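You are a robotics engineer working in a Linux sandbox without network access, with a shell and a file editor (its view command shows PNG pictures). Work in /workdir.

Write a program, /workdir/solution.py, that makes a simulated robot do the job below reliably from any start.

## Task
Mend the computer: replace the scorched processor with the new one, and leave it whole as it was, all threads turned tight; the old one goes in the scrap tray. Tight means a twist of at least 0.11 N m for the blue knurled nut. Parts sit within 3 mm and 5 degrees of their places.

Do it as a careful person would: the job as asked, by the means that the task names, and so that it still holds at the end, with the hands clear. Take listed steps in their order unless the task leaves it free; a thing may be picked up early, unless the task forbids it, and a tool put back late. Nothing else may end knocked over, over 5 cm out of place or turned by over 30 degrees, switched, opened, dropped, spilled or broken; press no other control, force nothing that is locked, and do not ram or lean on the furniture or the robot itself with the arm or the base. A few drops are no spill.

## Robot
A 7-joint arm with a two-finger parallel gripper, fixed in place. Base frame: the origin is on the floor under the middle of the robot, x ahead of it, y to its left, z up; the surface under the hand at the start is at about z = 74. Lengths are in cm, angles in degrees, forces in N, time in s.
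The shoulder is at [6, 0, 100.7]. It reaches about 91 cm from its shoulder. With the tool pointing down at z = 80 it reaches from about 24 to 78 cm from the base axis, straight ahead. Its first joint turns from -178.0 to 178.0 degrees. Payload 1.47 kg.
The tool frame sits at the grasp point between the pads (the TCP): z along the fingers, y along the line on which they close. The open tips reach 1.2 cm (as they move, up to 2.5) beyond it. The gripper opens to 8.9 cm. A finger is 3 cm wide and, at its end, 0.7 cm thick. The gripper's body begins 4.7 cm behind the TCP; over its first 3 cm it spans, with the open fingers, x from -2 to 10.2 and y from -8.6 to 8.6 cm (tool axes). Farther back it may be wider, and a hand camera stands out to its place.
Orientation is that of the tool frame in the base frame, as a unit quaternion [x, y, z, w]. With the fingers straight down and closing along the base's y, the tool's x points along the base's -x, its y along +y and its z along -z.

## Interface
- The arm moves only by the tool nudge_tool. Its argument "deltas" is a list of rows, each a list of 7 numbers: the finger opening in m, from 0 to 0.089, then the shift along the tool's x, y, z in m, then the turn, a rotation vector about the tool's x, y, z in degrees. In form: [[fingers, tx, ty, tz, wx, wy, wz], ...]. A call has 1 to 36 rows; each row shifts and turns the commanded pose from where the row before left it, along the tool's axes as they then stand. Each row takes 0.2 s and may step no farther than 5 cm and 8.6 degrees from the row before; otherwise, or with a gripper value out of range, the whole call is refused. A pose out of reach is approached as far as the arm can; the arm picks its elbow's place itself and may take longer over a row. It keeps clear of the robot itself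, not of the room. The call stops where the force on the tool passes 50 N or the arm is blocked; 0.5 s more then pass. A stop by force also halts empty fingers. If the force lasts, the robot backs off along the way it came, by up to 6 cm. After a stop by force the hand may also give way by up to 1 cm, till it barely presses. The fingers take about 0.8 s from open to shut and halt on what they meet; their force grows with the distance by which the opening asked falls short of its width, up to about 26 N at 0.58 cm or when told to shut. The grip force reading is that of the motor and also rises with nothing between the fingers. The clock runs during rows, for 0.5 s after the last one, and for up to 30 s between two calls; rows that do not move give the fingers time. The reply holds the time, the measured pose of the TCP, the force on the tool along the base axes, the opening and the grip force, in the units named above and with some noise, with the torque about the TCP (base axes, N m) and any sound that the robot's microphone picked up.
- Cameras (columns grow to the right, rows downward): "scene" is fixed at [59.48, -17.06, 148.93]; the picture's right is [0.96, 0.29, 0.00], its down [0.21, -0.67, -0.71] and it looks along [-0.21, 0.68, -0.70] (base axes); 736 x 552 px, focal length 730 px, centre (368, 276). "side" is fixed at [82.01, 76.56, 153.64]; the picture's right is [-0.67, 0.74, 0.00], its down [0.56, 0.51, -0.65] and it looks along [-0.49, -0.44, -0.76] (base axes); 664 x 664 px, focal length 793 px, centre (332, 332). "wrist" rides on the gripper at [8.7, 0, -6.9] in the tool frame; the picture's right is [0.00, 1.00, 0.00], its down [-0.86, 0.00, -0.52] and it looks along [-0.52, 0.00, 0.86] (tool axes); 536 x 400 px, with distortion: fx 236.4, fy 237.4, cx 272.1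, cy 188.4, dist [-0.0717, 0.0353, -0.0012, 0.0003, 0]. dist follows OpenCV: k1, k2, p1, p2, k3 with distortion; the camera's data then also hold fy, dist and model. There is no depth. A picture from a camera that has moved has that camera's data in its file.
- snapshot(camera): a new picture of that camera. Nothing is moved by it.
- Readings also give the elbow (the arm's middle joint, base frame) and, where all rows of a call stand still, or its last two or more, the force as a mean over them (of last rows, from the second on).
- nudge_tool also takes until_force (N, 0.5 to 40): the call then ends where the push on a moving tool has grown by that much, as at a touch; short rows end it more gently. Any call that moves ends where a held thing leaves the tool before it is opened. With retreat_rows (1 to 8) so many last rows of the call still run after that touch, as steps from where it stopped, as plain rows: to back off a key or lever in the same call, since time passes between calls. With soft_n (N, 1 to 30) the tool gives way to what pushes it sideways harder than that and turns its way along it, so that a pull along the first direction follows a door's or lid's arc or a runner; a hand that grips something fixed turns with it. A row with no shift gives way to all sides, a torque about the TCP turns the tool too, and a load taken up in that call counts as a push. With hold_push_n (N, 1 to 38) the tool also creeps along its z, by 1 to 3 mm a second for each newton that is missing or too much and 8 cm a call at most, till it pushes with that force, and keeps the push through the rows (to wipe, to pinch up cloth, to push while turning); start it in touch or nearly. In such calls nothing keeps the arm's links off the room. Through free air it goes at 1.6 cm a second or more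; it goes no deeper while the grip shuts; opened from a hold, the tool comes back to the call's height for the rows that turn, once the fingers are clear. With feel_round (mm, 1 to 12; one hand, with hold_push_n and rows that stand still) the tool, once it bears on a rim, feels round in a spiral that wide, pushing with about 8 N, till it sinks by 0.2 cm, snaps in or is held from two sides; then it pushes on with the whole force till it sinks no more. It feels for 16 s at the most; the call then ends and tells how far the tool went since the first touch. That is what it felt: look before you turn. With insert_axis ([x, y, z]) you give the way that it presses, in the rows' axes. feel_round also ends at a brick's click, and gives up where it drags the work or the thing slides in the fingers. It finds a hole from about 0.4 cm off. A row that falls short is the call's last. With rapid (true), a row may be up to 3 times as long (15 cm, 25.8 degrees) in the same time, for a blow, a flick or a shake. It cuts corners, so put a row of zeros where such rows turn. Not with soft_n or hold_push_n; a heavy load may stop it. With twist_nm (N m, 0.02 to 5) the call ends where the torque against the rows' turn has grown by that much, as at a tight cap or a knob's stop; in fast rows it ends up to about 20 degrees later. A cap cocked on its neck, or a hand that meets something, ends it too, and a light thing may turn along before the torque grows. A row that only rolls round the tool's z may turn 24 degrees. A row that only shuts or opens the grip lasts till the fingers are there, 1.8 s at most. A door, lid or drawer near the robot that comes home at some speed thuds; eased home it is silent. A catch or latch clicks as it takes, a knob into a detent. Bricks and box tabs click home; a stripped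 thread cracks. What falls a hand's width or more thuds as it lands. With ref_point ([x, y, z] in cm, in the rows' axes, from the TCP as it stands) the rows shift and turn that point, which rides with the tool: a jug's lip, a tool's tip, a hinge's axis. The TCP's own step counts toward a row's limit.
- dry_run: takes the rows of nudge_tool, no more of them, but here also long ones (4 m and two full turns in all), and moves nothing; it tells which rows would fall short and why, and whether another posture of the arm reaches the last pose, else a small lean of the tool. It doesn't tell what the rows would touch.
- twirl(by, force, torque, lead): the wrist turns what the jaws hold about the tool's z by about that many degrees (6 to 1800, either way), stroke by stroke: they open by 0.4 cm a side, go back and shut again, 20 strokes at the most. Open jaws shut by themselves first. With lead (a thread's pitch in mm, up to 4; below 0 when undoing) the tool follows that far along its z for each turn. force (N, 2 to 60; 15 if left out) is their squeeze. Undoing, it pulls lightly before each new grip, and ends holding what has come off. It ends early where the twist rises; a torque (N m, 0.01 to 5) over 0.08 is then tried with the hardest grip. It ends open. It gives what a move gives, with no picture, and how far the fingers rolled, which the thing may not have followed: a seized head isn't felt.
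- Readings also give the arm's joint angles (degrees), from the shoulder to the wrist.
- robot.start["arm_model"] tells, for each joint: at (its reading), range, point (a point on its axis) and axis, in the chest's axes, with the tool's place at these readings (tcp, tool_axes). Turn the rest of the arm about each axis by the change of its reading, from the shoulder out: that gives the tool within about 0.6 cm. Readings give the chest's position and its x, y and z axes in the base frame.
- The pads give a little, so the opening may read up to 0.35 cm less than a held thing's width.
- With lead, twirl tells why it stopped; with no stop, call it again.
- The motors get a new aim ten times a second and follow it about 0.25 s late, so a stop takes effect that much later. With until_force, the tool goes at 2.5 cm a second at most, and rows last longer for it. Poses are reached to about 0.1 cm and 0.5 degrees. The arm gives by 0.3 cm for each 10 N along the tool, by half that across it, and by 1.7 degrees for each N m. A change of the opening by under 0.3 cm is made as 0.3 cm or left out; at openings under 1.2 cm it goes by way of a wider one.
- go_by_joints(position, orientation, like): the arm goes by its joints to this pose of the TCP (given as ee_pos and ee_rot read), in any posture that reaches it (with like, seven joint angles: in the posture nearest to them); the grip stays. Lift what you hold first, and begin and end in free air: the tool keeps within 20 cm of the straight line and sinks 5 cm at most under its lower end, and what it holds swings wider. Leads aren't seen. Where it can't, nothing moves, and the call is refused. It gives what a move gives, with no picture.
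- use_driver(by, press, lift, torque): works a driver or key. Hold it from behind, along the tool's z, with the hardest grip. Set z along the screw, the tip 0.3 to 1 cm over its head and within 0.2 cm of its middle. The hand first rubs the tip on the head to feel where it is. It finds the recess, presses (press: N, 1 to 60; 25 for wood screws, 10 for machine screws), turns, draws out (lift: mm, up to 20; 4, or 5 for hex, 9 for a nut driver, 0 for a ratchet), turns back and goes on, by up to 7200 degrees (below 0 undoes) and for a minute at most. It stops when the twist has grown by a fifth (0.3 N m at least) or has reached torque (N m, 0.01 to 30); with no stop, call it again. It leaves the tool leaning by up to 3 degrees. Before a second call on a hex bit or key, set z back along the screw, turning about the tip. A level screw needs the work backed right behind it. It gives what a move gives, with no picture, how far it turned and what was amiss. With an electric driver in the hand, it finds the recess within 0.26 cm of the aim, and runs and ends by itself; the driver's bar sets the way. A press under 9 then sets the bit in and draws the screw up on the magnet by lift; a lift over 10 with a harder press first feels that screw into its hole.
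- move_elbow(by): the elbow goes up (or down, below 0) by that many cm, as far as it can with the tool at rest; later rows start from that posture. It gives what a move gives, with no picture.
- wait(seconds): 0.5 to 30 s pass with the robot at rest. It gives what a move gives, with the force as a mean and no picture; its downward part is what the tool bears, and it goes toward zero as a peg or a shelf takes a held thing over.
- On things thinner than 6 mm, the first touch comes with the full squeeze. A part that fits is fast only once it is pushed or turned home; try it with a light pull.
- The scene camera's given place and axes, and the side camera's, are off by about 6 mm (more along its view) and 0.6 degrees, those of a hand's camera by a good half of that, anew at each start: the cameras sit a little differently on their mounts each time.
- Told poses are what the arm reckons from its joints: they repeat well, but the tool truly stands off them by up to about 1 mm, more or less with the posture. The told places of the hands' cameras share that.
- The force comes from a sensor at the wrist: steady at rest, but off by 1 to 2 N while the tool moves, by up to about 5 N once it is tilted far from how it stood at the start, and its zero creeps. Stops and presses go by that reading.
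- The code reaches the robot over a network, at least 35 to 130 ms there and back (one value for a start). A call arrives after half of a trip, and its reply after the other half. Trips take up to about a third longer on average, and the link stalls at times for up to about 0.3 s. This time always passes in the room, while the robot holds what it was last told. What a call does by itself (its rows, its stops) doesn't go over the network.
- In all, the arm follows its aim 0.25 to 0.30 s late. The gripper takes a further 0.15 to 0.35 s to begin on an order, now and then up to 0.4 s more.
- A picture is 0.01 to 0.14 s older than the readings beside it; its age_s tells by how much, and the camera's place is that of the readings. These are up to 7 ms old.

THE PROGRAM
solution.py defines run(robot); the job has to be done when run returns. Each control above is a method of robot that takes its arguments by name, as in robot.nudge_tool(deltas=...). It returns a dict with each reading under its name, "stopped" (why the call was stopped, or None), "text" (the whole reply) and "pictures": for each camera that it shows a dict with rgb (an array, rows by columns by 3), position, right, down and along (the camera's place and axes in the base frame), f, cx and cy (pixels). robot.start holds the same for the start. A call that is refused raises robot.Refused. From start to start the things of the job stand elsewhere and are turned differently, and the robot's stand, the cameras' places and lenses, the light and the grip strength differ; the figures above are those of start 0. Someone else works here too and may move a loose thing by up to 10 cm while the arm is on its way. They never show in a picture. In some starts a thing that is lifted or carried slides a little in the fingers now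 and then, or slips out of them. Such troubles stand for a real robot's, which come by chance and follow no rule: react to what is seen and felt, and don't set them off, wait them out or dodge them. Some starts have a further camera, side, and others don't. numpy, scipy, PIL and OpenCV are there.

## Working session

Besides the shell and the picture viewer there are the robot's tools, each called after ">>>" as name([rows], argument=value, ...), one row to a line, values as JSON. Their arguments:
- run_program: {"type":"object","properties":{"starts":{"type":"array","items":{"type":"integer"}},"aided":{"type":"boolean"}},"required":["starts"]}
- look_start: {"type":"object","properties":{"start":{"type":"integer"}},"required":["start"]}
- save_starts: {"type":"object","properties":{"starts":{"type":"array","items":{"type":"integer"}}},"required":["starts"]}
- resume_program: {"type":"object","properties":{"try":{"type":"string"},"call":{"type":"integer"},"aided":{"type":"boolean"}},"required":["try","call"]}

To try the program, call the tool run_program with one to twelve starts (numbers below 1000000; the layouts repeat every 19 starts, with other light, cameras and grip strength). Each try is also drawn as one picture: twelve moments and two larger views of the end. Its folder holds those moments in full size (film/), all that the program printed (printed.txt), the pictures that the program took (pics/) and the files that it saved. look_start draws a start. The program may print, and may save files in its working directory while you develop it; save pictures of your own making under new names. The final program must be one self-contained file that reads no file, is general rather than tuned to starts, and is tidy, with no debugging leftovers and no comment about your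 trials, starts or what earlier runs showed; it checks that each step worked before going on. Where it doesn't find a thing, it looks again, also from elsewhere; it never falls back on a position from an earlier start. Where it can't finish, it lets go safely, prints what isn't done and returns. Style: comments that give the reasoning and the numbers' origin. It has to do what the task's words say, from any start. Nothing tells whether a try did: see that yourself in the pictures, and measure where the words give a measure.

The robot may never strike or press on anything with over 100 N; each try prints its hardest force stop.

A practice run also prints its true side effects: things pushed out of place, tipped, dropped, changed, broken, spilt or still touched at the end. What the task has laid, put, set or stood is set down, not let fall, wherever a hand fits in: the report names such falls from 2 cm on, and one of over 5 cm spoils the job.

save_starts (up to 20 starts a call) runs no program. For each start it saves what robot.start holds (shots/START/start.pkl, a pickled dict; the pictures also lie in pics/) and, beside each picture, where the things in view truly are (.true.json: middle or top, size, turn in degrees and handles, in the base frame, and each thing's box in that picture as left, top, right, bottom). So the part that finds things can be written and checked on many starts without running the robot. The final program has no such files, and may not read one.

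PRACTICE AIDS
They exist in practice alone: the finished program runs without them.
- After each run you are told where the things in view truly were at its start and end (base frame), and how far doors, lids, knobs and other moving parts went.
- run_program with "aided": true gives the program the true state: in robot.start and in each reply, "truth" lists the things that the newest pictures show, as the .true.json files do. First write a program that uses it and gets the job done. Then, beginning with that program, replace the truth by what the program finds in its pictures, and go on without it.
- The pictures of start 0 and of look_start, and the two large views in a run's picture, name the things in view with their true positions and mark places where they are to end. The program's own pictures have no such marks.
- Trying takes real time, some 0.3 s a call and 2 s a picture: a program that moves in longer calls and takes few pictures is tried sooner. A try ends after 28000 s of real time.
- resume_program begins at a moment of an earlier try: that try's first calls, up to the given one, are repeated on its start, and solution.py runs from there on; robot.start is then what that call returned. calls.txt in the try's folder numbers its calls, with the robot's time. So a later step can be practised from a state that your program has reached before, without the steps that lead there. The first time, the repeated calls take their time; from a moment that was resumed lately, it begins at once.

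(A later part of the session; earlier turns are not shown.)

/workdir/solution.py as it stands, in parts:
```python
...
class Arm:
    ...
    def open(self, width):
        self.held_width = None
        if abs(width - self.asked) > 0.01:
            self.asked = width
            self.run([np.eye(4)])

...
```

>>> run_program(starts=[284,285,286,287,288,289,290,291,292,293,294,295])

```text
start 284: the program ran to its end; ended at 1519 s after 884 calls; force stops 0; side effects: none; picture: runs/044_start284/film.png
truly, at the start (base frame, cm): new processor middle [33.8, 61.8, 76.1], turned -65.0 degrees; finned cooling block middle [44.2, 44.2, 78.7], turned -45.0 degrees; processor fan middle [44.2, 44.2, 81.3], turned -45.0 degrees; blue knurled nut middle [40.9, 47.4, 83.0], turned -45.0 degrees; blue knurled nut middle [47.4, 40.9, 83.0], turned -45.0 degrees; scrap tray top [58.9, 30.7, 74.4], turned -42.0 degrees; open computer case middle [44.2, 44.2, 78.6], turned -45.0 degrees; processor carrier middle [33.8, 61.8, 74.9], turned -65.0 degrees
truly, at the end (base frame, cm): new processor middle [44.1, 44.2, 76.8], turned -45.0 degrees; finned cooling block middle [44.2, 44.2, 78.7], turned -45.0 degrees; processor fan middle [44.2, 44.2, 81.3], turned -45.0 degrees; blue knurled nut middle [40.9, 47.4, 83.0], turned -42.0 degrees; blue knurled nut middle [47.4, 40.9, 83.0], turned -131.0 degrees; scorched processor middle [58.9, 30.7, 74.7], turned -105.0 degrees; scrap tray top [58.9, 30.7, 74.4], turned -42.0 degrees; open computer case middle [44.2, 44.2, 78.6], turned -45.0 degrees; scrap tray middle [58.9, 30.7, 75.2], turned -42.0 degrees; computer leaflet middle [70.5, 55.9, 87.3], turned -38.0 degrees; processor carrier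 middle [33.9, 61.8, 74.9], turned -65.0 degrees
Mishap: the new processor does not sit right.
Mishap: a part slipped out of the fingers.
Mishap: the blue nut is not where it was.
Done: the computer is mended; its nuts took 0.16 and 0.20 N m.

start 285: the program ran to its end; ended at 1222 s after 695 calls; force stops 0; side effects: none; picture: runs/044_start285/film.png
truly, at the start (base frame, cm): new processor middle [29.5, 57.1, 76.1], turned -33.0 degrees; finned cooling block middle [40.7, 40.7, 78.7], turned -45.0 degrees; processor fan middle [40.7, 40.7, 81.3], turned -45.0 degrees; blue knurled nut middle [37.4, 43.9, 83.0], turned -45.0 degrees; blue knurled nut middle [43.9, 37.4, 83.0], turned -45.0 degrees; scrap tray top [61.8, 30.0, 74.4], turned -45.0 degrees; scrap tray middle [61.8, 30.0, 75.2], turned -45.0 degrees
truly, at the end (base frame, cm): new processor middle [40.6, 40.6, 76.8], turned -45.0 degrees; finned cooling block middle [40.6, 40.6, 78.7], turned -45.0 degrees; processor fan middle [40.6, 40.5, 81.3], turned -46.0 degrees; blue knurled nut middle [37.4, 43.8, 83.0], turned -14.0 degrees; blue knurled nut middle [43.9, 37.3, 83.0], turned -141.0 degrees; scorched processor middle [61.8, 30.0, 74.7], turned -105.0 degrees; scrap tray top [61.8, 30.0, 74.4], turned -45.0 degrees; open computer case middle [40.6, 40.6, 78.6], turned -45.0 degrees; processor carrier middle [29.5, 57.1, 74.9], turned -33.0 degrees; computer leaflet middle [63.9, 58.1, 87.3], turned -31.0 degrees; scrap tray middle [61.8, 30.0, 75.2], turned -45.0 degrees
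Done: the computer is mended; its nuts took 0.16 and 0.22 N m.

start 286: the program ran to its end; ended at 1198 s after 701 calls; force stops 0; side effects: none; picture: runs/044_start286/film.png
truly, at the start (base frame, cm): new processor middle [55.0, 27.0, 76.1], turned -85.0 degrees; finned cooling block middle [47.5, 10.0, 78.7], turned -90.0 degrees; processor fan middle [47.5, 10.0, 81.3], turned -90.0 degrees; blue knurled nut middle [47.5, 14.6, 83.0], turned -90.0 degrees; blue knurled nut middle [47.5, 5.4, 83.0], turned -90.0 degrees; scrap tray top [52.2, -13.4, 74.4], turned -108.0 degrees; processor carrier middle [55.0, 27.0, 74.9], turned -85.0 degrees; open computer case middle [47.5, 10.0, 78.6], turned -90.0 degrees; computer leaflet middle [74.9, 5.4, 87.3], turned -79.0 degrees
truly, at the end (base frame, cm): new processor middle [47.5, 9.9, 76.8], turned -90.0 degrees; finned cooling block middle [47.5, 9.9, 78.7], turned -90.0 degrees; processor fan middle [47.5, 9.9, 81.3], turned -90.0 degrees; blue knurled nut middle [47.4, 14.6, 83.0], turned -60.0 degrees; blue knurled nut middle [47.4, 5.4, 83.0], turned -173.0 degrees; scorched processor middle [52.0, -13.4, 74.7], turned -179.0 degrees; scrap tray top [52.2, -13.4, 74.4], turned -108.0 degrees; open computer case middle [47.4, 10.0, 78.6], turned -90.0 degrees; processor carrier middle [55.0, 27.0, 74.9], turned -85.0 degrees; computer leaflet middle [74.9, 5.4, 87.3], turned -79.0 degrees; scrap tray middle [52.2, -13.4, 75.2], turned -108.0 degrees
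Done: the computer is mended; its nuts took 0.18 and 0.15 N m.

start 287: the program ran to its end; ended at 1626 s after 955 calls; force stops 0; side effects: none; picture: runs/044_start287/film.png
truly, at the start (base frame, cm): new processor middle [33.1, 49.5, 76.1], turned -19.0 degrees; finned cooling block middle [51.3, 37.1, 78.7], turned -45.0 degrees; processor fan middle [51.3, 37.1, 81.3], turned -45.0 degrees; blue knurled nut middle [48.0, 40.4, 83.0], turned -45.0 degrees; blue knurled nut middle [54.5, 33.9, 83.0], turned -45.0 degrees; scrap tray top [71.2, 26.2, 74.4], turned -23.0 degrees; processor carrier middle [33.1, 49.5, 74.9], turned -19.0 degrees; open computer case middle [51.3, 37.1, 78.6], turned -45.0 degrees
truly, at the end (base frame, cm): new processor middle [51.2, 37.1, 76.8], turned -45.0 degrees; finned cooling block middle [51.3, 37.2, 78.7], turned -45.0 degrees; processor fan middle [51.2, 37.1, 81.3], turned -45.0 degrees; blue knurled nut middle [48.0, 40.3, 83.0], turned -155.0 degrees; blue knurled nut middle [54.5, 33.8, 83.0], turned -121.0 degrees; scorched processor middle [71.4, 26.4, 74.7], turned -53.0 degrees; scrap tray top [71.3, 26.2, 74.4], turned -23.0 degrees; open computer case middle [51.2, 37.1, 78.6], turned -45.0 degrees; processor carrier middle [33.1, 49.5, 74.9], turned -19.0 degrees; scrap tray middle [71.3, 26.2, 75.2], turned -23.0 degrees; computer leaflet middle [72.3, 60.3, 87.3], turned -27.0 degrees
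Mishap: a part slipped out of the fingers.
Mishap: a part slipped out of the fingers.
Mishap: a part slipped out of the fingers.
Mishap: a part slipped out of the fingers.
Done: the computer is mended; its nuts took 0.26 and 0.20 N m.

start 288: the program ran to its end; ended at 1486 s after 870 calls; force stops 0; side effects: none; picture: runs/044_start288/film.png
truly, at the start (base frame, cm): new processor middle [15.3, 55.7, 76.1], turned -28.0 degrees; finned cooling block middle [30.1, 44.2, 78.7], turned -45.0 degrees; processor fan middle [30.1, 44.2, 81.3], turned -45.0 degrees; blue knurled nut middle [26.8, 47.4, 83.0], turned -45.0 degrees; blue knurled nut middle [33.3, 40.9, 83.0], turned -45.0 degrees; scrap tray top [46.2, 28.9, 74.4], turned -29.0 degrees; open computer case middle [30.1, 44.2, 78.6], turned -45.0 degrees; processor carrier middle [15.3, 55.7, 74.9], turned -28.0 degrees
truly, at the end (base frame, cm): new processor middle [30.1, 44.1, 76.8], turned -45.0 degrees; finned cooling block middle [30.0, 44.2, 78.7], turned -45.0 degrees; processor fan middle [29.9, 44.1, 81.3], turned -45.0 degrees; blue knurled nut middle [26.8, 47.3, 83.0], turned -143.0 degrees; blue knurled nut middle [33.3, 40.8, 83.0], turned -126.0 degrees; scorched processor middle [46.3, 29.1, 74.7], turned -105.0 degrees; scrap tray top [46.2, 28.9, 74.4], turned -29.0 degrees; open computer case middle [30.0, 44.1, 78.6], turned -45.0 degrees; processor carrier middle [15.3, 55.7, 74.9], turned -28.0 degrees; scrap tray middle [46.2, 28.9, 75.2], turned -29.0 degrees; computer leaflet middle [53.0, 64.3, 87.3], turned -61.0 degrees
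Mishap: a part slipped out of the fingers.
Mishap: the blue nut is not where it was.
Mishap: a part slipped out of the fingers.
Done: the computer is mended; its nuts took 0.25 and 0.17 N m.

start 289: the program ran to its end; ended at 1231 s after 703 calls; force stops 0; side effects: none; picture: runs/044_start289/film.png
truly, at the start (base frame, cm): new processor middle [25.9, 53.9, 76.1], turned -50.0 degrees; finned cooling block middle [40.7, 33.6, 78.7], turned -45.0 degrees; processor fan middle [40.7, 33.6, 81.3], turned -45.0 degrees; blue knurled nut middle [37.4, 36.8, 83.0], turned -45.0 degrees; blue knurled nut middle [43.9, 30.3, 83.0], turned -45.0 degrees; scrap tray top [60.2, 20.0, 74.4], turned -27.0 degrees; open computer case middle [40.7, 33.6, 78.6], turned -45.0 degrees; processor carrier middle [25.9, 53.9, 74.9], turned -50.0 degrees; computer leaflet middle [59.9, 55.3, 87.3], turned -60.0 degrees
truly, at the end (base frame, cm): new processor middle [40.7, 33.5, 76.8], turned -45.0 degrees; finned cooling block middle [40.6, 33.5, 78.7], turned -45.0 degrees; processor fan middle [40.7, 33.5, 81.3], turned -45.0 degrees; blue knurled nut middle [37.4, 36.8, 83.0], turned -144.0 degrees; blue knurled nut middle [43.9, 30.3, 83.0], turned -145.0 degrees; scorched processor middle [60.2, 20.1, 74.7], turned -105.0 degrees; scrap tray top [60.2, 20.0, 74.4], turned -27.0 degrees; open computer case middle [40.6, 33.5, 78.6], turned -45.0 degrees; computer leaflet middle [59.9, 55.3, 87.3], turned -60.0 degrees; scrap tray middle [60.2, 20.0, 75.2], turned -27.0 degrees; processor carrier middle [25.9, 53.9, 74.9], turned -50.0 degrees
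Done: the computer is mended; its nuts took 0.18 and 0.17 N m.

start 290: the program ran to its end; ended at 1260 s after 754 calls; force stops 0; side effects: none; picture: runs/044_start290/film.png
truly, at the start (base frame, cm): new processor middle [53.8, 16.5, 76.1], turned -81.0 degrees; finned cooling block middle [47.5, 0.0, 78.7], turned -90.0 degrees; processor fan middle [47.5, 0.0, 81.3], turned -90.0 degrees; blue knurled nut middle [47.5, 4.6, 83.0], turned -90.0 degrees; blue knurled nut middle [47.5, -4.6, 83.0], turned -90.0 degrees; scrap tray top [52.1, -22.6, 74.4], turned -97.0 degrees; open computer case middle [47.5, 0.0, 78.6], turned -90.0 degrees; scrap tray middle [52.1, -22.6, 75.2], turned -97.0 degrees; computer leaflet middle [74.7, -2.4, 87.3], turned -93.0 degrees; processor carrier middle [53.8, 16.5, 74.9], turned -81.0 degrees
truly, at the end (base frame, cm): new processor middle [47.5, 0.0, 76.8], turned -90.0 degrees; finned cooling block middle [47.5, 0.0, 78.7], turned -90.0 degrees; processor fan middle [47.4, 0.1, 81.3], turned -90.0 degrees; blue knurled nut middle [47.5, 4.6, 83.0], turned 162.0 degrees; blue knurled nut middle [47.5, -4.6, 83.0], turned -41.0 degrees; scorched processor middle [52.1, -22.5, 74.7], turned -180.0 degrees; scrap tray top [52.1, -22.6, 74.4], turned -97.0 degrees; open computer case middle [47.5, 0.0, 78.6], turned -90.0 degrees; processor carrier middle [53.8, 16.5, 74.9], turned -81.0 degrees; computer leaflet middle [74.7, -2.4, 87.3], turned -93.0 degrees; scrap tray middle [52.1, -22.6, 75.2], turned -97.0 degrees
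Done: the computer is mended; its nuts took 0.25 and 0.18 N m.

start 291: the program ran to its end; ended at 1206 s after 722 calls; force stops 0; side effects: none; picture: runs/044_start291/film.png
truly, at the start (base frame, cm): new processor middle [36.5, 46.6, 76.1], turned -62.0 degrees; finned cooling block middle [44.2, 30.1, 78.7], turned -45.0 degrees; processor fan middle [44.2, 30.1, 81.3], turned -45.0 degrees; blue knurled nut middle [40.9, 33.3, 83.0], turned -45.0 degrees; blue knurled nut middle [47.4, 26.8, 83.0], turned -45.0 degrees; scrap tray top [58.5, 10.7, 74.4], turned -21.0 degrees; scrap tray middle [58.5, 10.7, 75.2], turned -21.0 degrees; open computer case middle [44.2, 30.1, 78.6], turned -45.0 degrees
truly, at the end (base frame, cm): new processor middle [44.2, 29.9, 76.8], turned -45.0 degrees; finned cooling block middle [44.3, 30.0, 78.7], turned -45.0 degrees; processor fan middle [44.1, 29.9, 81.3], turned -45.0 degrees; blue knurled nut middle [40.9, 33.2, 83.0], turned -143.0 degrees; blue knurled nut middle [47.4, 26.7, 83.0], turned -7.0 degrees; scorched processor middle [57.5, 10.7, 74.7], turned -75.0 degrees; scrap tray top [58.5, 10.7, 74.4], turned -21.0 degrees; open computer case middle [44.2, 30.0, 78.6], turned -45.0 degrees; processor carrier middle [36.5, 46.6, 74.9], turned -62.0 degrees; computer leaflet middle [64.8, 48.7, 87.3], turned -51.0 degrees; scrap tray middle [58.5, 10.7, 75.2], turned -21.0 degrees
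Done: the computer is mended; its nuts took 0.19 and 0.18 N m.

start 292: the program ran to its end; ended at 1441 s after 859 calls; force stops 0; side effects: none; picture: runs/044_start292/film.png
truly, at the start (base frame, cm): new processor middle [30.2, 61.8, 76.1], turned -44.0 degrees; finned cooling block middle [33.6, 40.7, 78.7], turned -45.0 degrees; processor fan middle [33.6, 40.7, 81.3], turned -45.0 degrees; blue knurled nut middle [30.3, 43.9, 83.0], turned -45.0 degrees; blue knurled nut middle [36.8, 37.4, 83.0], turned -45.0 degrees; scrap tray top [44.6, 21.4, 74.4], turned -85.0 degrees; open computer case middle [33.6, 40.7, 78.6], turned -45.0 degrees; processor carrier middle [30.2, 61.8, 74.9], turned -44.0 degrees; scrap tray middle [44.6, 21.4, 75.2], turned -85.0 degrees
truly, at the end (base frame, cm): new processor middle [33.6, 40.7, 76.8], turned -45.0 degrees; finned cooling block middle [33.6, 40.6, 78.7], turned -45.0 degrees; processor fan middle [33.6, 40.6, 81.3], turned -45.0 degrees; blue knurled nut middle [30.3, 43.9, 83.0], turned 0.0 degrees; blue knurled nut middle [36.8, 37.4, 83.0], turned -144.0 degrees; scorched processor middle [44.6, 21.5, 74.7], turned -164.0 degrees; scrap tray top [44.6, 21.4, 74.4], turned -85.0 degrees; open computer case middle [33.6, 40.6, 78.6], turned -45.0 degrees; processor carrier middle [30.2, 61.8, 74.9], turned -44.0 degrees; scrap tray middle [44.6, 21.4, 75.2], turned -85.0 degrees; computer leaflet middle [55.4, 61.3, 87.3], turned -41.0 degrees
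Mishap: a part slipped out of the fingers.
Done: the computer is mended; its nuts took 0.20 and 0.19 N m.

start 293: the program ran to its end; ended at 1350 s after 799 calls; force stops 0; side effects: none; picture: runs/044_start293/film.png
truly, at the start (base frame, cm): new processor middle [16.6, 63.5, 76.1], turned -62.0 degrees; finned cooling block middle [30.1, 44.2, 78.7], turned -45.0 degrees; processor fan middle [30.1, 44.2, 81.3], turned -45.0 degrees; blue knurled nut middle [26.8, 47.4, 83.0], turned -45.0 degrees; blue knurled nut middle [33.3, 40.9, 83.0], turned -45.0 degrees; scrap tray top [48.6, 35.2, 74.4], turned -68.0 degrees; scrap tray middle [48.6, 35.2, 75.2], turned -68.0 degrees; open computer case middle [30.1, 44.2, 78.6], turned -45.0 degrees
truly, at the end (base frame, cm): new processor middle [30.1, 44.2, 76.8], turned -45.0 degrees; finned cooling block middle [30.0, 44.1, 78.7], turned -45.0 degrees; processor fan middle [30.1, 44.1, 81.3], turned -45.0 degrees; blue knurled nut middle [26.8, 47.4, 83.0], turned -154.0 degrees; blue knurled nut middle [33.3, 40.9, 83.0], turned -130.0 degrees; scorched processor middle [48.5, 35.3, 74.7], turned -135.0 degrees; scrap tray top [48.6, 35.2, 74.4], turned -68.0 degrees; open computer case middle [30.1, 44.2, 78.6], turned -45.0 degrees; computer leaflet middle [52.9, 58.9, 87.3], turned -49.0 degrees; scrap tray middle [48.6, 35.2, 75.2], turned -68.0 degrees; processor carrier middle [16.6, 63.5, 74.9], turned -62.0 degrees
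Mishap: a part slipped out of the fingers.
Mishap: a part slipped out of the fingers.
Done: the computer is mended; its nuts took 0.15 and 0.19 N m.

start 294: the program ran to its end; ended at 1274 s after 712 calls; force stops 0; side effects: none; picture: runs/044_start294/film.png
truly, at the start (base frame, cm): new processor middle [13.3, 62.4, 76.1], turned -51.0 degrees; finned cooling block middle [33.6, 47.7, 78.7], turned -45.0 degrees; processor fan middle [33.6, 47.7, 81.3], turned -45.0 degrees; blue knurled nut middle [30.3, 51.0, 83.0], turned -45.0 degrees; blue knurled nut middle [36.8, 44.5, 83.0], turned -45.0 degrees; scrap tray top [49.7, 32.5, 74.4], turned -32.0 degrees; processor carrier middle [13.3, 62.4, 74.9], turned -51.0 degrees
truly, at the end (base frame, cm): new processor middle [33.6, 47.7, 76.8], turned -45.0 degrees; finned cooling block middle [33.7, 47.6, 78.7], turned -46.0 degrees; processor fan middle [33.6, 47.7, 81.3], turned -46.0 degrees; blue knurled nut middle [30.3, 50.9, 83.0], turned -148.0 degrees; blue knurled nut middle [36.8, 44.4, 83.0], turned 1.0 degrees; scorched processor middle [49.6, 32.6, 74.7], turned -105.0 degrees; scrap tray top [49.7, 32.5, 74.4], turned -32.0 degrees; open computer case middle [33.6, 47.7, 78.6], turned -45.0 degrees; scrap tray middle [49.7, 32.5, 75.2], turned -32.0 degrees; computer leaflet middle [55.0, 71.2, 87.3], turned -33.0 degrees; processor carrier middle [13.3, 62.4, 74.9], turned -51.0 degrees
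Done: the computer is mended; its nuts took 0.25 and 0.19 N m.

start 295: the program ran to its end; ended at 1335 s after 785 calls; force stops 0; side effects: none; picture: runs/044_start295/film.png
truly, at the start (base frame, cm): new processor middle [40.0, 62.4, 76.1], turned -72.0 degrees; finned cooling block middle [51.3, 44.2, 78.7], turned -45.0 degrees; processor fan middle [51.3, 44.2, 81.3], turned -45.0 degrees; blue knurled nut middle [48.0, 47.4, 83.0], turned -45.0 degrees; blue knurled nut middle [54.5, 40.9, 83.0], turned -45.0 degrees; scrap tray top [60.8, 25.6, 74.4], turned -41.0 degrees; scrap tray middle [60.8, 25.6, 75.2], turned -41.0 degrees
truly, at the end (base frame, cm): new processor middle [51.2, 44.2, 76.8], turned -45.0 degrees; finned cooling block middle [51.2, 44.2, 78.7], turned -45.0 degrees; processor fan middle [51.2, 44.3, 81.3], turned -45.0 degrees; blue knurled nut middle [48.0, 47.5, 83.0], turned -145.0 degrees; blue knurled nut middle [54.5, 40.9, 83.0], turned -135.0 degrees; scorched processor middle [60.7, 25.7, 74.7], turned -105.0 degrees; scrap tray top [60.8, 25.6, 74.4], turned -41.0 degrees; open computer case middle [51.2, 44.2, 78.6], turned -45.0 degrees; computer leaflet middle [74.6, 60.9, 87.3], turned -34.0 degrees; scrap tray middle [60.8, 25.6, 75.2], turned -41.0 degrees; processor carrier middle [40.0, 62.4, 74.9], turned -72.0 degrees
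Done: the computer is mended; its nuts took 0.33 and 0.16 N m.
```

```bash
cd /workdir && md5sum solution.py && wc -l solution.py && python3 -c "import ast;ast.parse(open('solution.py').read());print('parses')" && grep -nE "open\(|pickle|np\.load|imread|imwrite|truth|\.json|start [0-9]|run [0-9]|trial|debug|TODO" solution.py; awk 'length>120' solution.py | wc -l; python3 dev/unused.py; ls
```

```text
5e414ec0c88b6a7f67c2263b52250e46  solution.py
1887 solution.py
parses
813:    def open(self, width):
821:        self.open(max(width - 0.75, 0))
1264:            self.arm.open(WIDE)
1470:        self.arm.open(1.4)
1529:        self.arm.open(hold.width + GAP)
1546:            self.arm.open(0)
1569:            self.arm.open(min(self.arm.width + GAP, 8.89))
1683:        self.arm.open(2 * nut.body[1] + GAP)
1694:        self.arm.open(2 * nut.body[1] + GAP)
0
unused ['_']
undefined []
tidied {'frame'}
tidied {'frame'}
build.sh
dev
pics
runs
shots
solution.py
src
src_bak_023
src_bak_030
src_bak_041
start0
v
```

```bash
cd /workdir && sed -n 1,420p solution.py
```

```text
"""Mend the computer: the scorched processor goes into the scrap tray, the new one into its socket.

The processor lies under a cooling block and a fan, which are threaded on two studs and held down by two knurled
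nuts. So the nuts, the fan and the block are taken off and laid on the mat in front of the case, the processors are
changed, and all goes back in the opposite order. Last, the nuts are tightened by turns.

Each thing has a model made of coloured prisms. It is found by fitting that model to the colours and edges in the
pictures, first from afar and then from close by with the wrist camera, which is trued up on the computer itself.
Before each step the bench is looked over, and the step is chosen by how things then lie. That is also how the job
goes on after a part has slipped out of the fingers or has been moved.

Lengths are in cm, angles in degrees, forces in N. A pose is a 4 x 4 matrix, in the base frame unless said otherwise.
"""
from collections import namedtuple
from contextlib import suppress
from functools import lru_cache
from itertools import islice

import cv2
import numpy as np
from scipy.optimize import least_squares
from scipy.spatial.transform import Rotation, Slerp

UP = np.array([0.0, 0.0, 1.0])


# ---------------------------------------------------------------- poses

def spin(vector):
    """Rotation matrix (or matrices) of a rotation vector in degrees."""
    return Rotation.from_rotvec(np.radians(np.asarray(vector, float))).as_matrix()


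def spin_of(matrix):
    return np.degrees(Rotation.from_matrix(matrix).as_rotvec())


def pose(place=(0, 0, 0), axes=np.eye(3)):
    """4 x 4 pose; stacks of places or axes give a stack of poses."""
    place, axes = np.asarray(place, float), np.asarray(axes, float)
    T = np.zeros(np.broadcast_shapes(place.shape[:-1], axes.shape[:-2]) + (4, 4))
    T[..., :3, :3], T[..., :3, 3], T[..., 3, 3] = axes, place, 1
    return T


def level(x, y, z, yaw=0.0):
    """Pose of something upright."""
    return pose((x, y, z), spin([0, 0, yaw]))


def step(six):
    """Pose of a small shift (cm) and turn (degrees)."""
    return pose(six[..., :3], spin(six[..., 3:]))


def inverse(T):
    return np.linalg.inv(T)


def apply(T, points):
    """Points (n x 3) as moved by one pose or by each of a stack of poses."""
    return np.asarray(points, float) @ np.swapaxes(T[..., :3, :3], -1, -2) + T[..., None, :3, 3]


def raised(T, by):
    return pose((0, 0, by)) @ T


def freedom(T, spread, axes=np.eye(3)):
    """The six steps by which T may be off: spread gives shifts along and turns about the axes."""
    return np.diag(spread) @ np.kron(np.eye(2), axes.T @ T[:3, :3])


def wrap(angle):
    return (angle + 180) % 360 - 180


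def yaw_of(T):
    return np.degrees(np.arctan2(T[..., 1, 0], T[..., 0, 0]))


def tilt_of(T):
    return np.degrees(np.arccos(np.clip(T[..., 2, 2], -1, 1)))


def length(v):
    return np.linalg.norm(v, axis=-1)


def unit(v):
    return v / np.maximum(length(v), 1e-9)[..., None]


def grid(us, vs):
    return np.stack(np.meshgrid(us, vs), -1).reshape(-1, 2)


TURNS = np.array([level(0, 0, 0, yaw) for yaw in range(0, 360, 10)])


# ---------------------------------------------------------------- shapes

class Prism:
    """A convex outline (anticlockwise) drawn out from z0 to z1.

    colours names the colour of the top, the sides and the underside, or one for all three; 'any' stands for
    mirroring metal and mixed colours. sharp tells which edges show well in a picture: 'all', 'top' or 'none'.
    """

    def __init__(self, outline, z0, z1, colours, sharp='all'):
        self.outline, self.z0, self.z1 = np.asarray(outline, float), z0, z1
        self.colours = colours.split() * (3 if ' ' not in colours else 1)
        self.sharp = sharp
        n = len(self.outline)
        self.low, self.high = np.c_[self.outline, [z0] * n], np.c_[self.outline, [z1] * n]
        sides = unit(np.cross(np.roll(self.low, -1, 0) - self.low, UP))
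        self.normals = np.vstack([UP, -UP, sides])
        self.offsets = np.r_[z1, -z0, np.sum(sides * self.low, 1)]
        self.middle = (self.low + self.high).mean(0) / 2
        self.radius = length(self.low - self.middle).max()

    def moved(self, u, z):
        return Prism(self.outline + (u, 0), self.z0 + z, self.z1 + z, ' '.join(self.colours), self.sharp)

    def outside(self, points):
        """How far the points lie outside (below 0: inside)."""
        return (points @ self.normals.T - self.offsets).max(-1)

    def edges(self):
        """Each edge's ends, the normals of its two faces, and whether it is rounded."""
        n = len(self.outline)
        for i in range(n if self.sharp != 'none' else 0):
            j, side = (i + 1) % n, self.normals[2 + i]
            yield self.high[i], self.high[j], UP, side, False
            if self.sharp == 'all':
                yield self.low[i], self.low[j], -UP, side, False
                yield self.low[j], self.high[j], side, self.normals[2 + j], n > 4

    def surface(self, spacing):
        """Points spread over the faces, with their normals, areas and colours."""
        def spread(a, b):
            count = max(1, round(abs(b - a) / spacing))
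            return a + (b - a) * (np.arange(count) + 0.5) / count

        lo, hi = self.outline.min(0), self.outline.max(0)
        flat = np.array([(x, y, self.middle[2]) for x in spread(lo[0], hi[0]) for y in spread(lo[1], hi[1])])
        flat = flat[self.outside(flat) < 0.01]
        area = cv2.contourArea(self.outline.astype(np.float32)) / len(flat)
        for x, y, _ in flat:
            yield (x, y, self.z1), UP, area, self.colours[0]
            yield (x, y, self.z0), -UP, area, self.colours[2]
        if self.z1 - self.z0 > 0.05:
            for a, b, normal in zip(self.outline, np.roll(self.outline, -1, 0), self.normals[2:]):
                side = length(b - a)
                cells = [(*(a + (b - a) * s / side), z) for s in spread(0, side) for z in spread(self.z0, self.z1)]
                for cell in cells:
                    yield cell, normal, side * (self.z1 - self.z0) / len(cells), self.colours[1]

    def shell(self, spacing):
        """Points all over the prism, its edges and corners too."""
        ring = np.vstack([np.linspace(a, b, int(np.ceil(length(b - a) / spacing)), endpoint=False)
                          for a, b in zip(self.outline, np.roll(self.outline, -1, 0))])
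        heights = np.linspace(self.z0, self.z1, int(np.ceil((self.z1 - self.z0) / spacing)) + 1)
        ends = [at for at, normal, _, _ in self.surface(spacing) if normal[2]]
        return [(x, y, z) for z in heights for x, y in ring] + ends


def box(u0, u1, v0, v1, z0, z1, colours, sharp='all'):
    (u0, u1), (v0, v1) = sorted((u0, u1)), sorted((v0, v1))
    return Prism([(u0, v0), (u1, v0), (u1, v1), (u0, v1)], z0, z1, colours, sharp)


def disc(u, v, radius, z0, z1, colours, sharp='all'):
    n = 16 if radius > 0.7 else 8
    angles = (np.arange(n) + 0.5) * 2 * np.pi / n
    radius /= np.cos(np.pi / n) ** (2 / 3)  # the chords then lie on the circle on average
    return Prism(np.c_[u + radius * np.cos(angles), v + radius * np.sin(angles)], z0, z1, colours, sharp)


class Shape:
    """A thing made of prisms, with the edges and the coloured skin that a camera can see."""

    def __init__(self, prisms, spacing=None):
        self.prisms = prisms
        self.corners = np.vstack([np.vstack([p.low, p.high]) for p in prisms])
        if spacing:
            self._cut_edges()
            self._spread_skin(spacing)

    def _cut_edges(self):
        """Edges are cut into pieces of up to 7 mm; pieces within another prism are no edges."""
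        pieces = []
        for prism in self.prisms:
            for a, b, first, second, rounded in prism.edges():
                count = int(np.ceil(length(b - a) / 0.7))
                for k in range(count):
                    middle = a + (b - a) * (k + 0.5) / count
                    if all(other.outside(middle) > (0.005 if other.colours == prism.colours else -0.005)
                           for other in self.prisms if other is not prism):
                        pieces.append((middle, (b - a) / count, first, second, rounded))
        self.edge_at, self.edge_along, self.edge_first, self.edge_second, self.edge_round = map(np.array, zip(*pieces))

    def _spread_skin(self, spacing):
        cells = [cell for prism in self.prisms for cell in prism.surface(spacing)]
        at, normal, area, colour = map(np.array, zip(*cells))
        bare = np.all([p.outside(at + 0.008 * normal) > 0 for p in self.prisms], 0)
        self.skin_at, self.skin_normal = at[bare], normal[bare]
        self.skin_area, self.skin_colour = area[bare], colour[bare]

    def outside(self, points):
        return np.min([prism.outside(points) for prism in self.prisms], 0)

    def shell(self):
        """Points all over the shape; on small prisms they lie too close for a stud to pass between them."""
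        points = np.vstack([prism.shell(0.6 if prism.radius < 6 else 1.5) for prism in self.prisms])
        return points[self.outside(points) > -0.02]

    def cast(self, origin, rays):
        """Distance along unit rays to the shape (inf for a miss), and the prism that is met."""
        depth, met = np.full(len(rays), np.inf), np.full(len(rays), -1)
        for k, prism in enumerate(self.prisms):
            to = prism.middle - origin
            near = np.flatnonzero(rays @ to >= np.sqrt(to @ to - prism.radius ** 2)
                                  if to @ to > prism.radius ** 2 else np.ones(len(rays)))
            slope = rays[near] @ prism.normals.T
            t = (prism.offsets - prism.normals @ origin) / np.where(slope == 0, 1e-12, slope)
            enter, leave = np.where(slope < 0, t, -np.inf).max(1), np.where(slope >= 0, t, np.inf).min(1)
            hit = (enter < leave) & (enter > 0) & (enter < depth[near])
            depth[near[hit]], met[near[hit]] = enter[hit], k
        return depth, met


# ---------------------------------------------------------------- the hand and the things of the job
# The hand's main sizes are given; those of its links and of the things are measured from close pictures of them.

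WIDE = 8.89  # the fingers' full opening


def fingertip(width):
    """How far the fingertips reach beyond the TCP: they swing on 5.5 cm links, from 1.2 cm when open to 2.5."""
    return np.sqrt(5.5 ** 2 - (3.55 - (WIDE - width) / 2) ** 2) - 3.0


@lru_cache(None)
def hand_shape(width, margin=0.0):
    """The gripper in the tool frame: its body, the camera on its bracket, and the fingers with their links."""
    tip, half, m = fingertip(width), width / 2, margin
    prisms = [box(-2.1, 2.1, -5.2, 5.2, -8.0, -4.7 + m, 'any'), box(-3.9, 3.9, -5.2, 5.2, -24.0, -8.0, 'any'),
              box(3.9, 11.0, -1.6, 1.6, -11.0, -6.1, 'any')]
    for s in (-1, 1):
        prisms += [box(-1.55 - m, 1.55 + m, s * (half - m), s * (half + 0.7 + m), tip - 3.9, tip + m, 'any'),
                   box(-1.0 - m, 1.0 + m, s * half, s * (half + 1.3 + m), tip - 4.6, tip - 0.9 + m, 'any'),
                   box(-1.55 - m, 1.55 + m, s * min(half + 0.3, 1.6), s * (half + 2.0 + m), -6.5, tip - 3.9 + m, 'any'),
                   box(-1.0 - m, 1.0 + m, s * half, s * (half + 3.6 + m), -7.5, tip - 5.2 + m, 'any'),
                   box(-1.0 - m, 1.0 + m, s * half, s * (half + 4.2), -10.0, -4.9 + m, 'any')]
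    return Shape(prisms)


@lru_cache(None)
def hand_points(width):
    return hand_shape(width).shell()


def case_shape():
    """Origin on the table under the socket; u runs along the studs, v toward the ports."""
    prisms = [box(-10, 10, -9.55, 9.55, 0, 0.3, 'any', 'none'),  # floor
              box(-9.2, 9.2, -8.7, 8.7, 1.44, 1.6, 'board', 'none'),
              box(-10, 10, -9.55, -9.3, 0, 2.6, 'any', 'none'),  # front wall
              box(-10, 10, 9.3, 9.55, 0, 6.0, 'any', 'none'),  # back wall
              box(8.3, 8.55, -7.7, 5.3, 1.6, 4.0, 'any', 'none'),  # memory
              box(-0.58, 4.58, -8.35, -7.47, 1.6, 2.5, 'grey', 'top'),  # power plug
              disc(-6.21, -6.81, 0.93, 1.6, 1.88, 'grey any any', 'top'),  # coin cell
              Prism([(-3.9, -3.93), (-1.84, -3.93), (-3.9, -1.87)], 1.6, 1.61, 'yellow', 'top'),  # corner mark
              box(-2.5, 2.5, -2, 2, 1.6, 2.44, 'grey', 'none'),  # socket
              box(-1.7, 1.7, -1.7, 1.7, 2.44, 2.45, 'yellow', 'top')]  # its pins
    prisms += [box(u0, u1, 6.5, 8.67, 1.6, top, 'grey any any', 'top') for u0, u1, top in  # ports
               ((-8.3, -5.3, 4.5), (-3.9, -2.1, 3.9), (-1.3, 0.5, 3.9), (1.22, 4.4, 2.9), (5.8, 7.4, 3.5))]
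    prisms += [disc(-8.2, 3.8 - 1.3 * k, 0.4, 1.6, 2.5, 'any', 'top') for k in range(7)]  # capacitors
    for s in (-1, 1):
        prisms += [box(9.72 * s, 10 * s, -9.55, 9.55, 0, 2.6, 'any', 'none'),  # side wall
                   disc(4.6 * s, 0, 0.25, 1.6, 9.3, 'any', 'none')]  # stud
        for t in (-1, 1):  # the socket's corner posts
            prisms += [box(1.3 * s, 2.5 * s, 2.06 * t, 2.5 * t, 1.6, 2.75, 'grey', 'top'),
                       box(2.06 * s, 2.5 * s, 1.3 * t, 2.06 * t, 1.6, 2.75, 'grey', 'top')]
    return Shape(prisms, 1.0)


def tray_shape():
    """The walls taper toward the foot, so only the rim is a true edge."""
    prisms = [box(-5.9, 5.9, -4.4, 4.4, 0, 0.4, 'red', 'none')]
    for s in (-1, 1):
        prisms += [box(5.9 * s, 6.5 * s, -4.6, 4.6, 0.9, 2.5, 'red', 'top'),
                   box(-6.1, 6.1, 4.4 * s, 5 * s, 0.9, 2.5, 'red', 'top')]
    return Shape(prisms, 1.0)


CASE, TRAY = case_shape(), tray_shape()
CARRIER = Shape([box(-4.25, 4.25, -4.25, 4.25, 0, 0.4, 'pink'),
                 box(-1.4, 1.4, -1.4, 1.4, 0.4, 1.8, 'any', 'none')], 0.8)  # the foam under the new processor

# A part's origin is its middle. The fan and the block have an ear on each side, with a hole for a stud.
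NUT = Shape([disc(0, 0, 1.29, -0.2, 0.73, 'nut'), disc(0, 0, 0.7, -0.75, -0.2, 'nut'),
             disc(0, 0, 0.31, -0.76, 0.74, 'any')], 0.4)
FAN = Shape([box(-2.48, 2.48, -2.48, 2.48, -0.9, 0.89, 'dark'), box(-5.48, 5.48, -1.08, 1.08, 0.5, 0.89, 'dark'),
             disc(0, 0, 2.1, 0.89, 0.9, 'blades', 'none')], 0.6)
BLOCK = Shape([box(-2.5, 2.5, -2.5, 2.5, -1.69, 1.72, 'fins any any'),
               box(-2.49, 2.49, -2.49, 2.49, -1.7, -1.69, 'copper', 'none'),
               box(-5.51, 5.51, -1.09, 1.09, -1.4, -1.15, 'grey')], 0.6)

# A processor is keyed: its yellow corner has to point to the mark on the board, as it does in these frames.
CHIP = Shape([box(-2, 2, -2, 2, -0.275, -0.2, 'chip', 'top'),
              box(-1.77, 1.77, -1.77, 1.77, -0.2, 0.15, 'grey any any', 'top'),
              Prism([(-1.76, -1.76), (-0.41, -1.76), (-1.76, -0.41)], 0.15, 0.16, 'yellow', 'top')], 0.4)
SCORCHED = Shape(CHIP.prisms + [disc(0, 0, 1.35, 0.15, 0.16, 'any', 'none')], 0.4)

# Where the parts' middles sit in the case.
CHIP_SEAT, BLOCK_SEAT, FAN_SEAT = level(0, 0, 2.76), level(0, 0, 4.72), level(0, 0, 7.32)
NUT_SEATS = level(-4.6, 0, 9.0), level(4.6, 0, 9.0)
STACK = (BLOCK, BLOCK_SEAT), (FAN, FAN_SEAT), (NUT, NUT_SEATS[0]), (NUT, NUT_SEATS[1])
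COMPUTER = Shape(CASE.prisms + [p.moved(seat[0, 3], seat[2, 3]) for shape, seat in STACK for p in shape.prisms], 1.3)


# ---------------------------------------------------------------- pictures

def ramp(x, off, on):
    return np.clip((x - off) / (on - off), 0, 1)


def sample(image, pixels):
    """Bilinear values of an image at pixels (... x 2); 0 outside it."""
    flat = pixels.reshape(-1, 2).astype(np.float32)
    rows = np.vstack([flat, np.zeros((-len(flat) % 1024, 2), np.float32)]).reshape(-1, 1024, 2)
    values = cv2.remap(image, rows, None, cv2.INTER_LINEAR).reshape(len(rows) * 1024, -1)
    return values[:len(flat)].reshape(pixels.shape[:-1] + image.shape[2:])


def colour_layers(image):
    """How well each pixel fits each colour of the job, from 0 to 1.

    Colours are told by the log ratios of red and blue to green, which shade leaves nearly alone. The limits
    lie between the ranges that the materials show under warm and cool, dim and bright light.
    """
    logs = np.log(image + 10)
    red, blue, bright = logs[..., 0] - logs[..., 1], logs[..., 2] - logs[..., 1], image.max(2)
    green = ramp(red, -0.12, -0.24) * ramp(blue, 0.15, 0.02)
    bluish = ramp(blue, 0.12, 0.3) * ramp(red, 0.05, -0.05)
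    mat_level = np.median(np.append(bright[(green > 0.9) & (bright > 40)], 100))  # the measure of brightness
    # The board is the commonest blue. The nut's is greener by a third, or deeper by half where it mirrors the board.
    hue, deep, clearly_blue = -red / np.maximum(blue, 0.1), blue - red, (blue > 0.4) & (bright > 50)
    hue /= np.clip(np.median(np.append(hue[clearly_blue], 0.65)), 0.5, 0.75)
    deep /= np.clip(np.median(np.append(deep[clearly_blue], 0.9)), 0.7, 1.2)
    nut = np.maximum(ramp(hue, 1.15, 1.35), ramp(deep, 1.3, 1.5))
    neutral = ramp(np.abs(red - 0.02), 0.22, 0.12) * ramp(np.abs(blue + 0.05), 0.3, 0.18)
    grey = cv2.cvtColor(image, cv2.COLOR_RGB2GRAY)
    ribbed = cv2.GaussianBlur(np.abs(grey - cv2.GaussianBlur(grey, (0, 0), 2)), (0, 0), 2) / mat_level
    layers = {'mat': green * ramp(bright / mat_level, 0.4, 0.6),
              'chip': green * ramp(bright / mat_level, 0.8, 0.55),
              'nut': bluish * nut,
              'board': bluish * (1 - nut),
              'red': ramp(red, 0.45, 0.7) * ramp(blue, -0.5, -0.3),
              'pink': ramp(red, 0.2, 0.35) * ramp(red, 0.85, 0.7) * ramp(blue, -0.1, 0.0),
              'yellow': ramp(blue, -0.3, -0.5) * ramp(red, 0.55, 0.4),
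              'copper': ramp(blue, -0.25, -0.45) * ramp(red, 0.25, 0.4),
              'dark': ramp(bright / mat_level, 0.55, 0.35) * ramp(blue, 0.45, 0.25) * ramp(red, -0.35, -0.15),
              'grey': neutral * ramp(bright / mat_level, 0.3, 0.5),
              'fins': ramp(ribbed, 0.03, 0.08) * (1 - np.maximum(green, ramp(blue, 0.35, 0.5)))}
    layers['blades'] = np.maximum(layers['red'], 0.5 * layers['dark'])
    return layers


def told_camera(picture):
    axes = np.array([picture['right'], picture['down'], picture['along']], float).T
    return pose(picture['position'], Rotation.from_matrix(axes).as_matrix())


class View:
    """A picture with its camera's pose; for the wrist camera also the hand that shows in it."""

    def __init__(self, picture, camera, tool=None, width=None):
        self.camera = camera
        self.focal = np.array([picture['f'], picture.get('fy', picture['f'])], float)
        self.centre = np.array([picture['cx'], picture['cy']], float)
        self.dist = np.array(picture.get('dist', np.zeros(5)), float)
        self.image = cv2.GaussianBlur(np.asarray(picture['rgb'], np.float32), (0, 0), 0.6)
        self.size = np.array(self.image.shape[1::-1])
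        self.layers, self.soft = colour_layers(self.image), {1: self.image}
        self.tool = tool
        self.hand = [] if tool is None else [(hand_shape(round(width, 2), 0.12), tool)]

    @property
    def place(self):
        return self.camera[:3, 3]

    def blurred(self, blur):
        if blur not in self.soft:
            self.soft[blur] = cv2.GaussianBlur(self.image, (0, 0), 0.7 * blur)
        return self.soft[blur]

    def project(self, points, camera=None):
        """The pixels at which points show, by OpenCV's lens model."""
        camera = self.camera if camera is None else camera
        d = (points - camera[:3, 3]) @ camera[:3, :3]
        depth = np.maximum(d[..., 2], 0.01)
        x, y = d[..., 0] / depth, d[..., 1] / depth
        k1, k2, p1, p2, _ = self.dist
        r2 = np.minimum(x * x + y * y, 3)  # far outside the picture the lens's polynomial is not valid
        k = 1 + r2 * (k1 + r2 * k2)
        bent = np.stack([x * k + 2 * p1 * x * y + p2 * (r2 + 2 * x * x),
                         y * k + p1 * (r2 + 2 * y * y) + 2 * p2 * x * y], -1)
        return bent * self.focal + self.centre

    def rays(self, pixels):
        flat = ((pixels - self.centre) / self.focal).reshape(-1, 1, 2)
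        flat = cv2.undistortPoints(flat, np.eye(3), self.dist).reshape(-1, 2)
        return unit(np.c_[flat, np.ones(len(flat))]) @ self.camera[:3, :3].T

    def within(self, pixels, border=4):
        return np.all((pixels > border) & (pixels < self.size - border), -1)

    def depth(self, rays, things):
```

```bash
cd /workdir && ls runs | tail -3; ls runs/044*; for d in $(ls -d runs/044*/* 2>/dev/null); do [ -f $d/printed.txt ] && { echo "== $d"; cat $d/printed.txt | cut -c1-160; }; done | head -150; cat dev/lg.sh
```

```text
044_start293
044_start294
044_start295
runs/044_start284:
calls.txt
film
film.png
pics
printed.txt
solution.py

runs/044_start285:
calls.txt
film
film.png
pics
printed.txt
solution.py

runs/044_start286:
calls.txt
film
film.png
pics
printed.txt
solution.py

runs/044_start287:
calls.txt
film
film.png
pics
printed.txt
solution.py

runs/044_start288:
calls.txt
film
film.png
pics
printed.txt
solution.py

runs/044_start289:
calls.txt
film
film.png
pics
printed.txt
solution.py

runs/044_start290:
calls.txt
film
film.png
pics
printed.txt
solution.py

runs/044_start291:
calls.txt
film
film.png
pics
printed.txt
solution.py

runs/044_start292:
calls.txt
film
film.png
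pics
printed.txt
solution.py

runs/044_start293:
calls.txt
film
film.png
pics
printed.txt
solution.py

runs/044_start294:
calls.txt
film
film.png
pics
printed.txt
solution.py

runs/044_start295:
calls.txt
film
film.png
pics
printed.txt
solution.py
#!/bin/bash
# lg.sh RUN START_PATTERN N  : condensed log
sed -n "/$2/,\$p" /workdir/runs/$1/log.txt | sed -E "s/\{'until_force': ([0-9.]+)\}/uf\1/; s/\{'twist_nm': ([0-9.]+)\}/tw\1/; s/, /,/g; s/ ttilt 0//; s/ t[0-9]+ rows/ r/; s/^ +/ /" | cut -c1-${4:-140} | head -${3:-60}
```

```bash
cd /workdir && for d in runs/044_start*; do echo "== $d $(md5sum < $d/solution.py | cut -c1-8)"; cut -c1-170 $d/printed.txt; done
```

```text
== runs/044_start284 5e414ec0
Mishap: the new processor does not sit right.
Mishap: a part slipped out of the fingers.
Mishap: the blue nut is not where it was.
Done: the computer is mended; its nuts took 0.16 and 0.20 N m.
== runs/044_start285 5e414ec0
Done: the computer is mended; its nuts took 0.16 and 0.22 N m.
== runs/044_start286 5e414ec0
Done: the computer is mended; its nuts took 0.18 and 0.15 N m.
== runs/044_start287 5e414ec0
Mishap: a part slipped out of the fingers.
Mishap: a part slipped out of the fingers.
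Mishap: a part slipped out of the fingers.
Mishap: a part slipped out of the fingers.
Done: the computer is mended; its nuts took 0.26 and 0.20 N m.
== runs/044_start288 5e414ec0
Mishap: a part slipped out of the fingers.
Mishap: the blue nut is not where it was.
Mishap: a part slipped out of the fingers.
Done: the computer is mended; its nuts took 0.25 and 0.17 N m.
== runs/044_start289 5e414ec0
Done: the computer is mended; its nuts took 0.18 and 0.17 N m.
== runs/044_start290 5e414ec0
Done: the computer is mended; its nuts took 0.25 and 0.18 N m.
== runs/044_start291 5e414ec0
Done: the computer is mended; its nuts took 0.19 and 0.18 N m.
== runs/044_start292 5e414ec0
Mishap: a part slipped out of the fingers.
Done: the computer is mended; its nuts took 0.20 and 0.19 N m.
== runs/044_start293 5e414ec0
Mishap: a part slipped out of the fingers.
Mishap: a part slipped out of the fingers.
Done: the computer is mended; its nuts took 0.15 and 0.19 N m.
== runs/044_start294 5e414ec0
Done: the computer is mended; its nuts took 0.25 and 0.19 N m.
== runs/044_start295 5e414ec0
Done: the computer is mended; its nuts took 0.33 and 0.16 N m.
```

View /workdir/runs/044_start284/film.png

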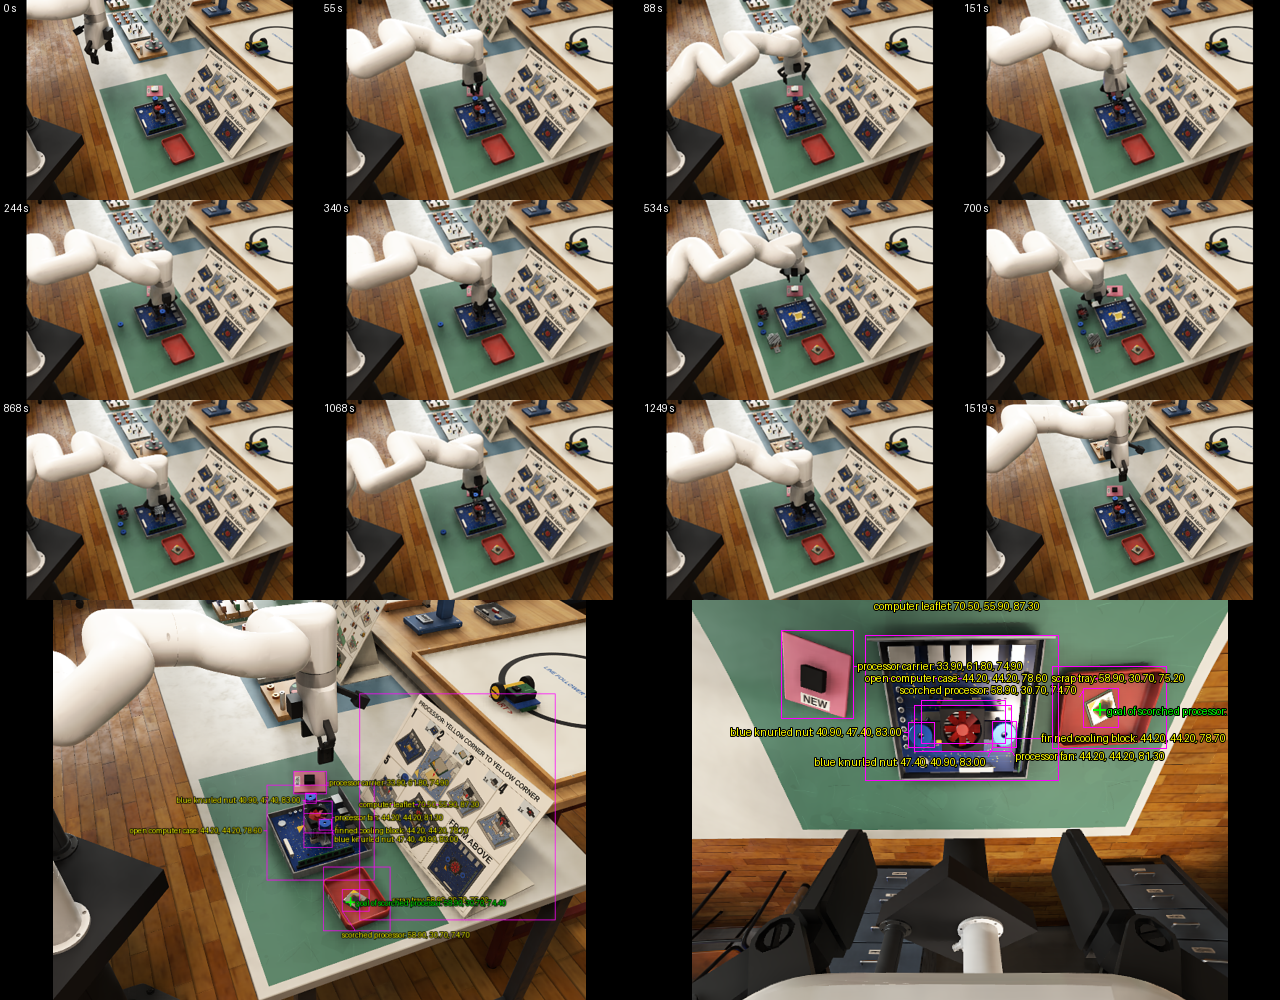

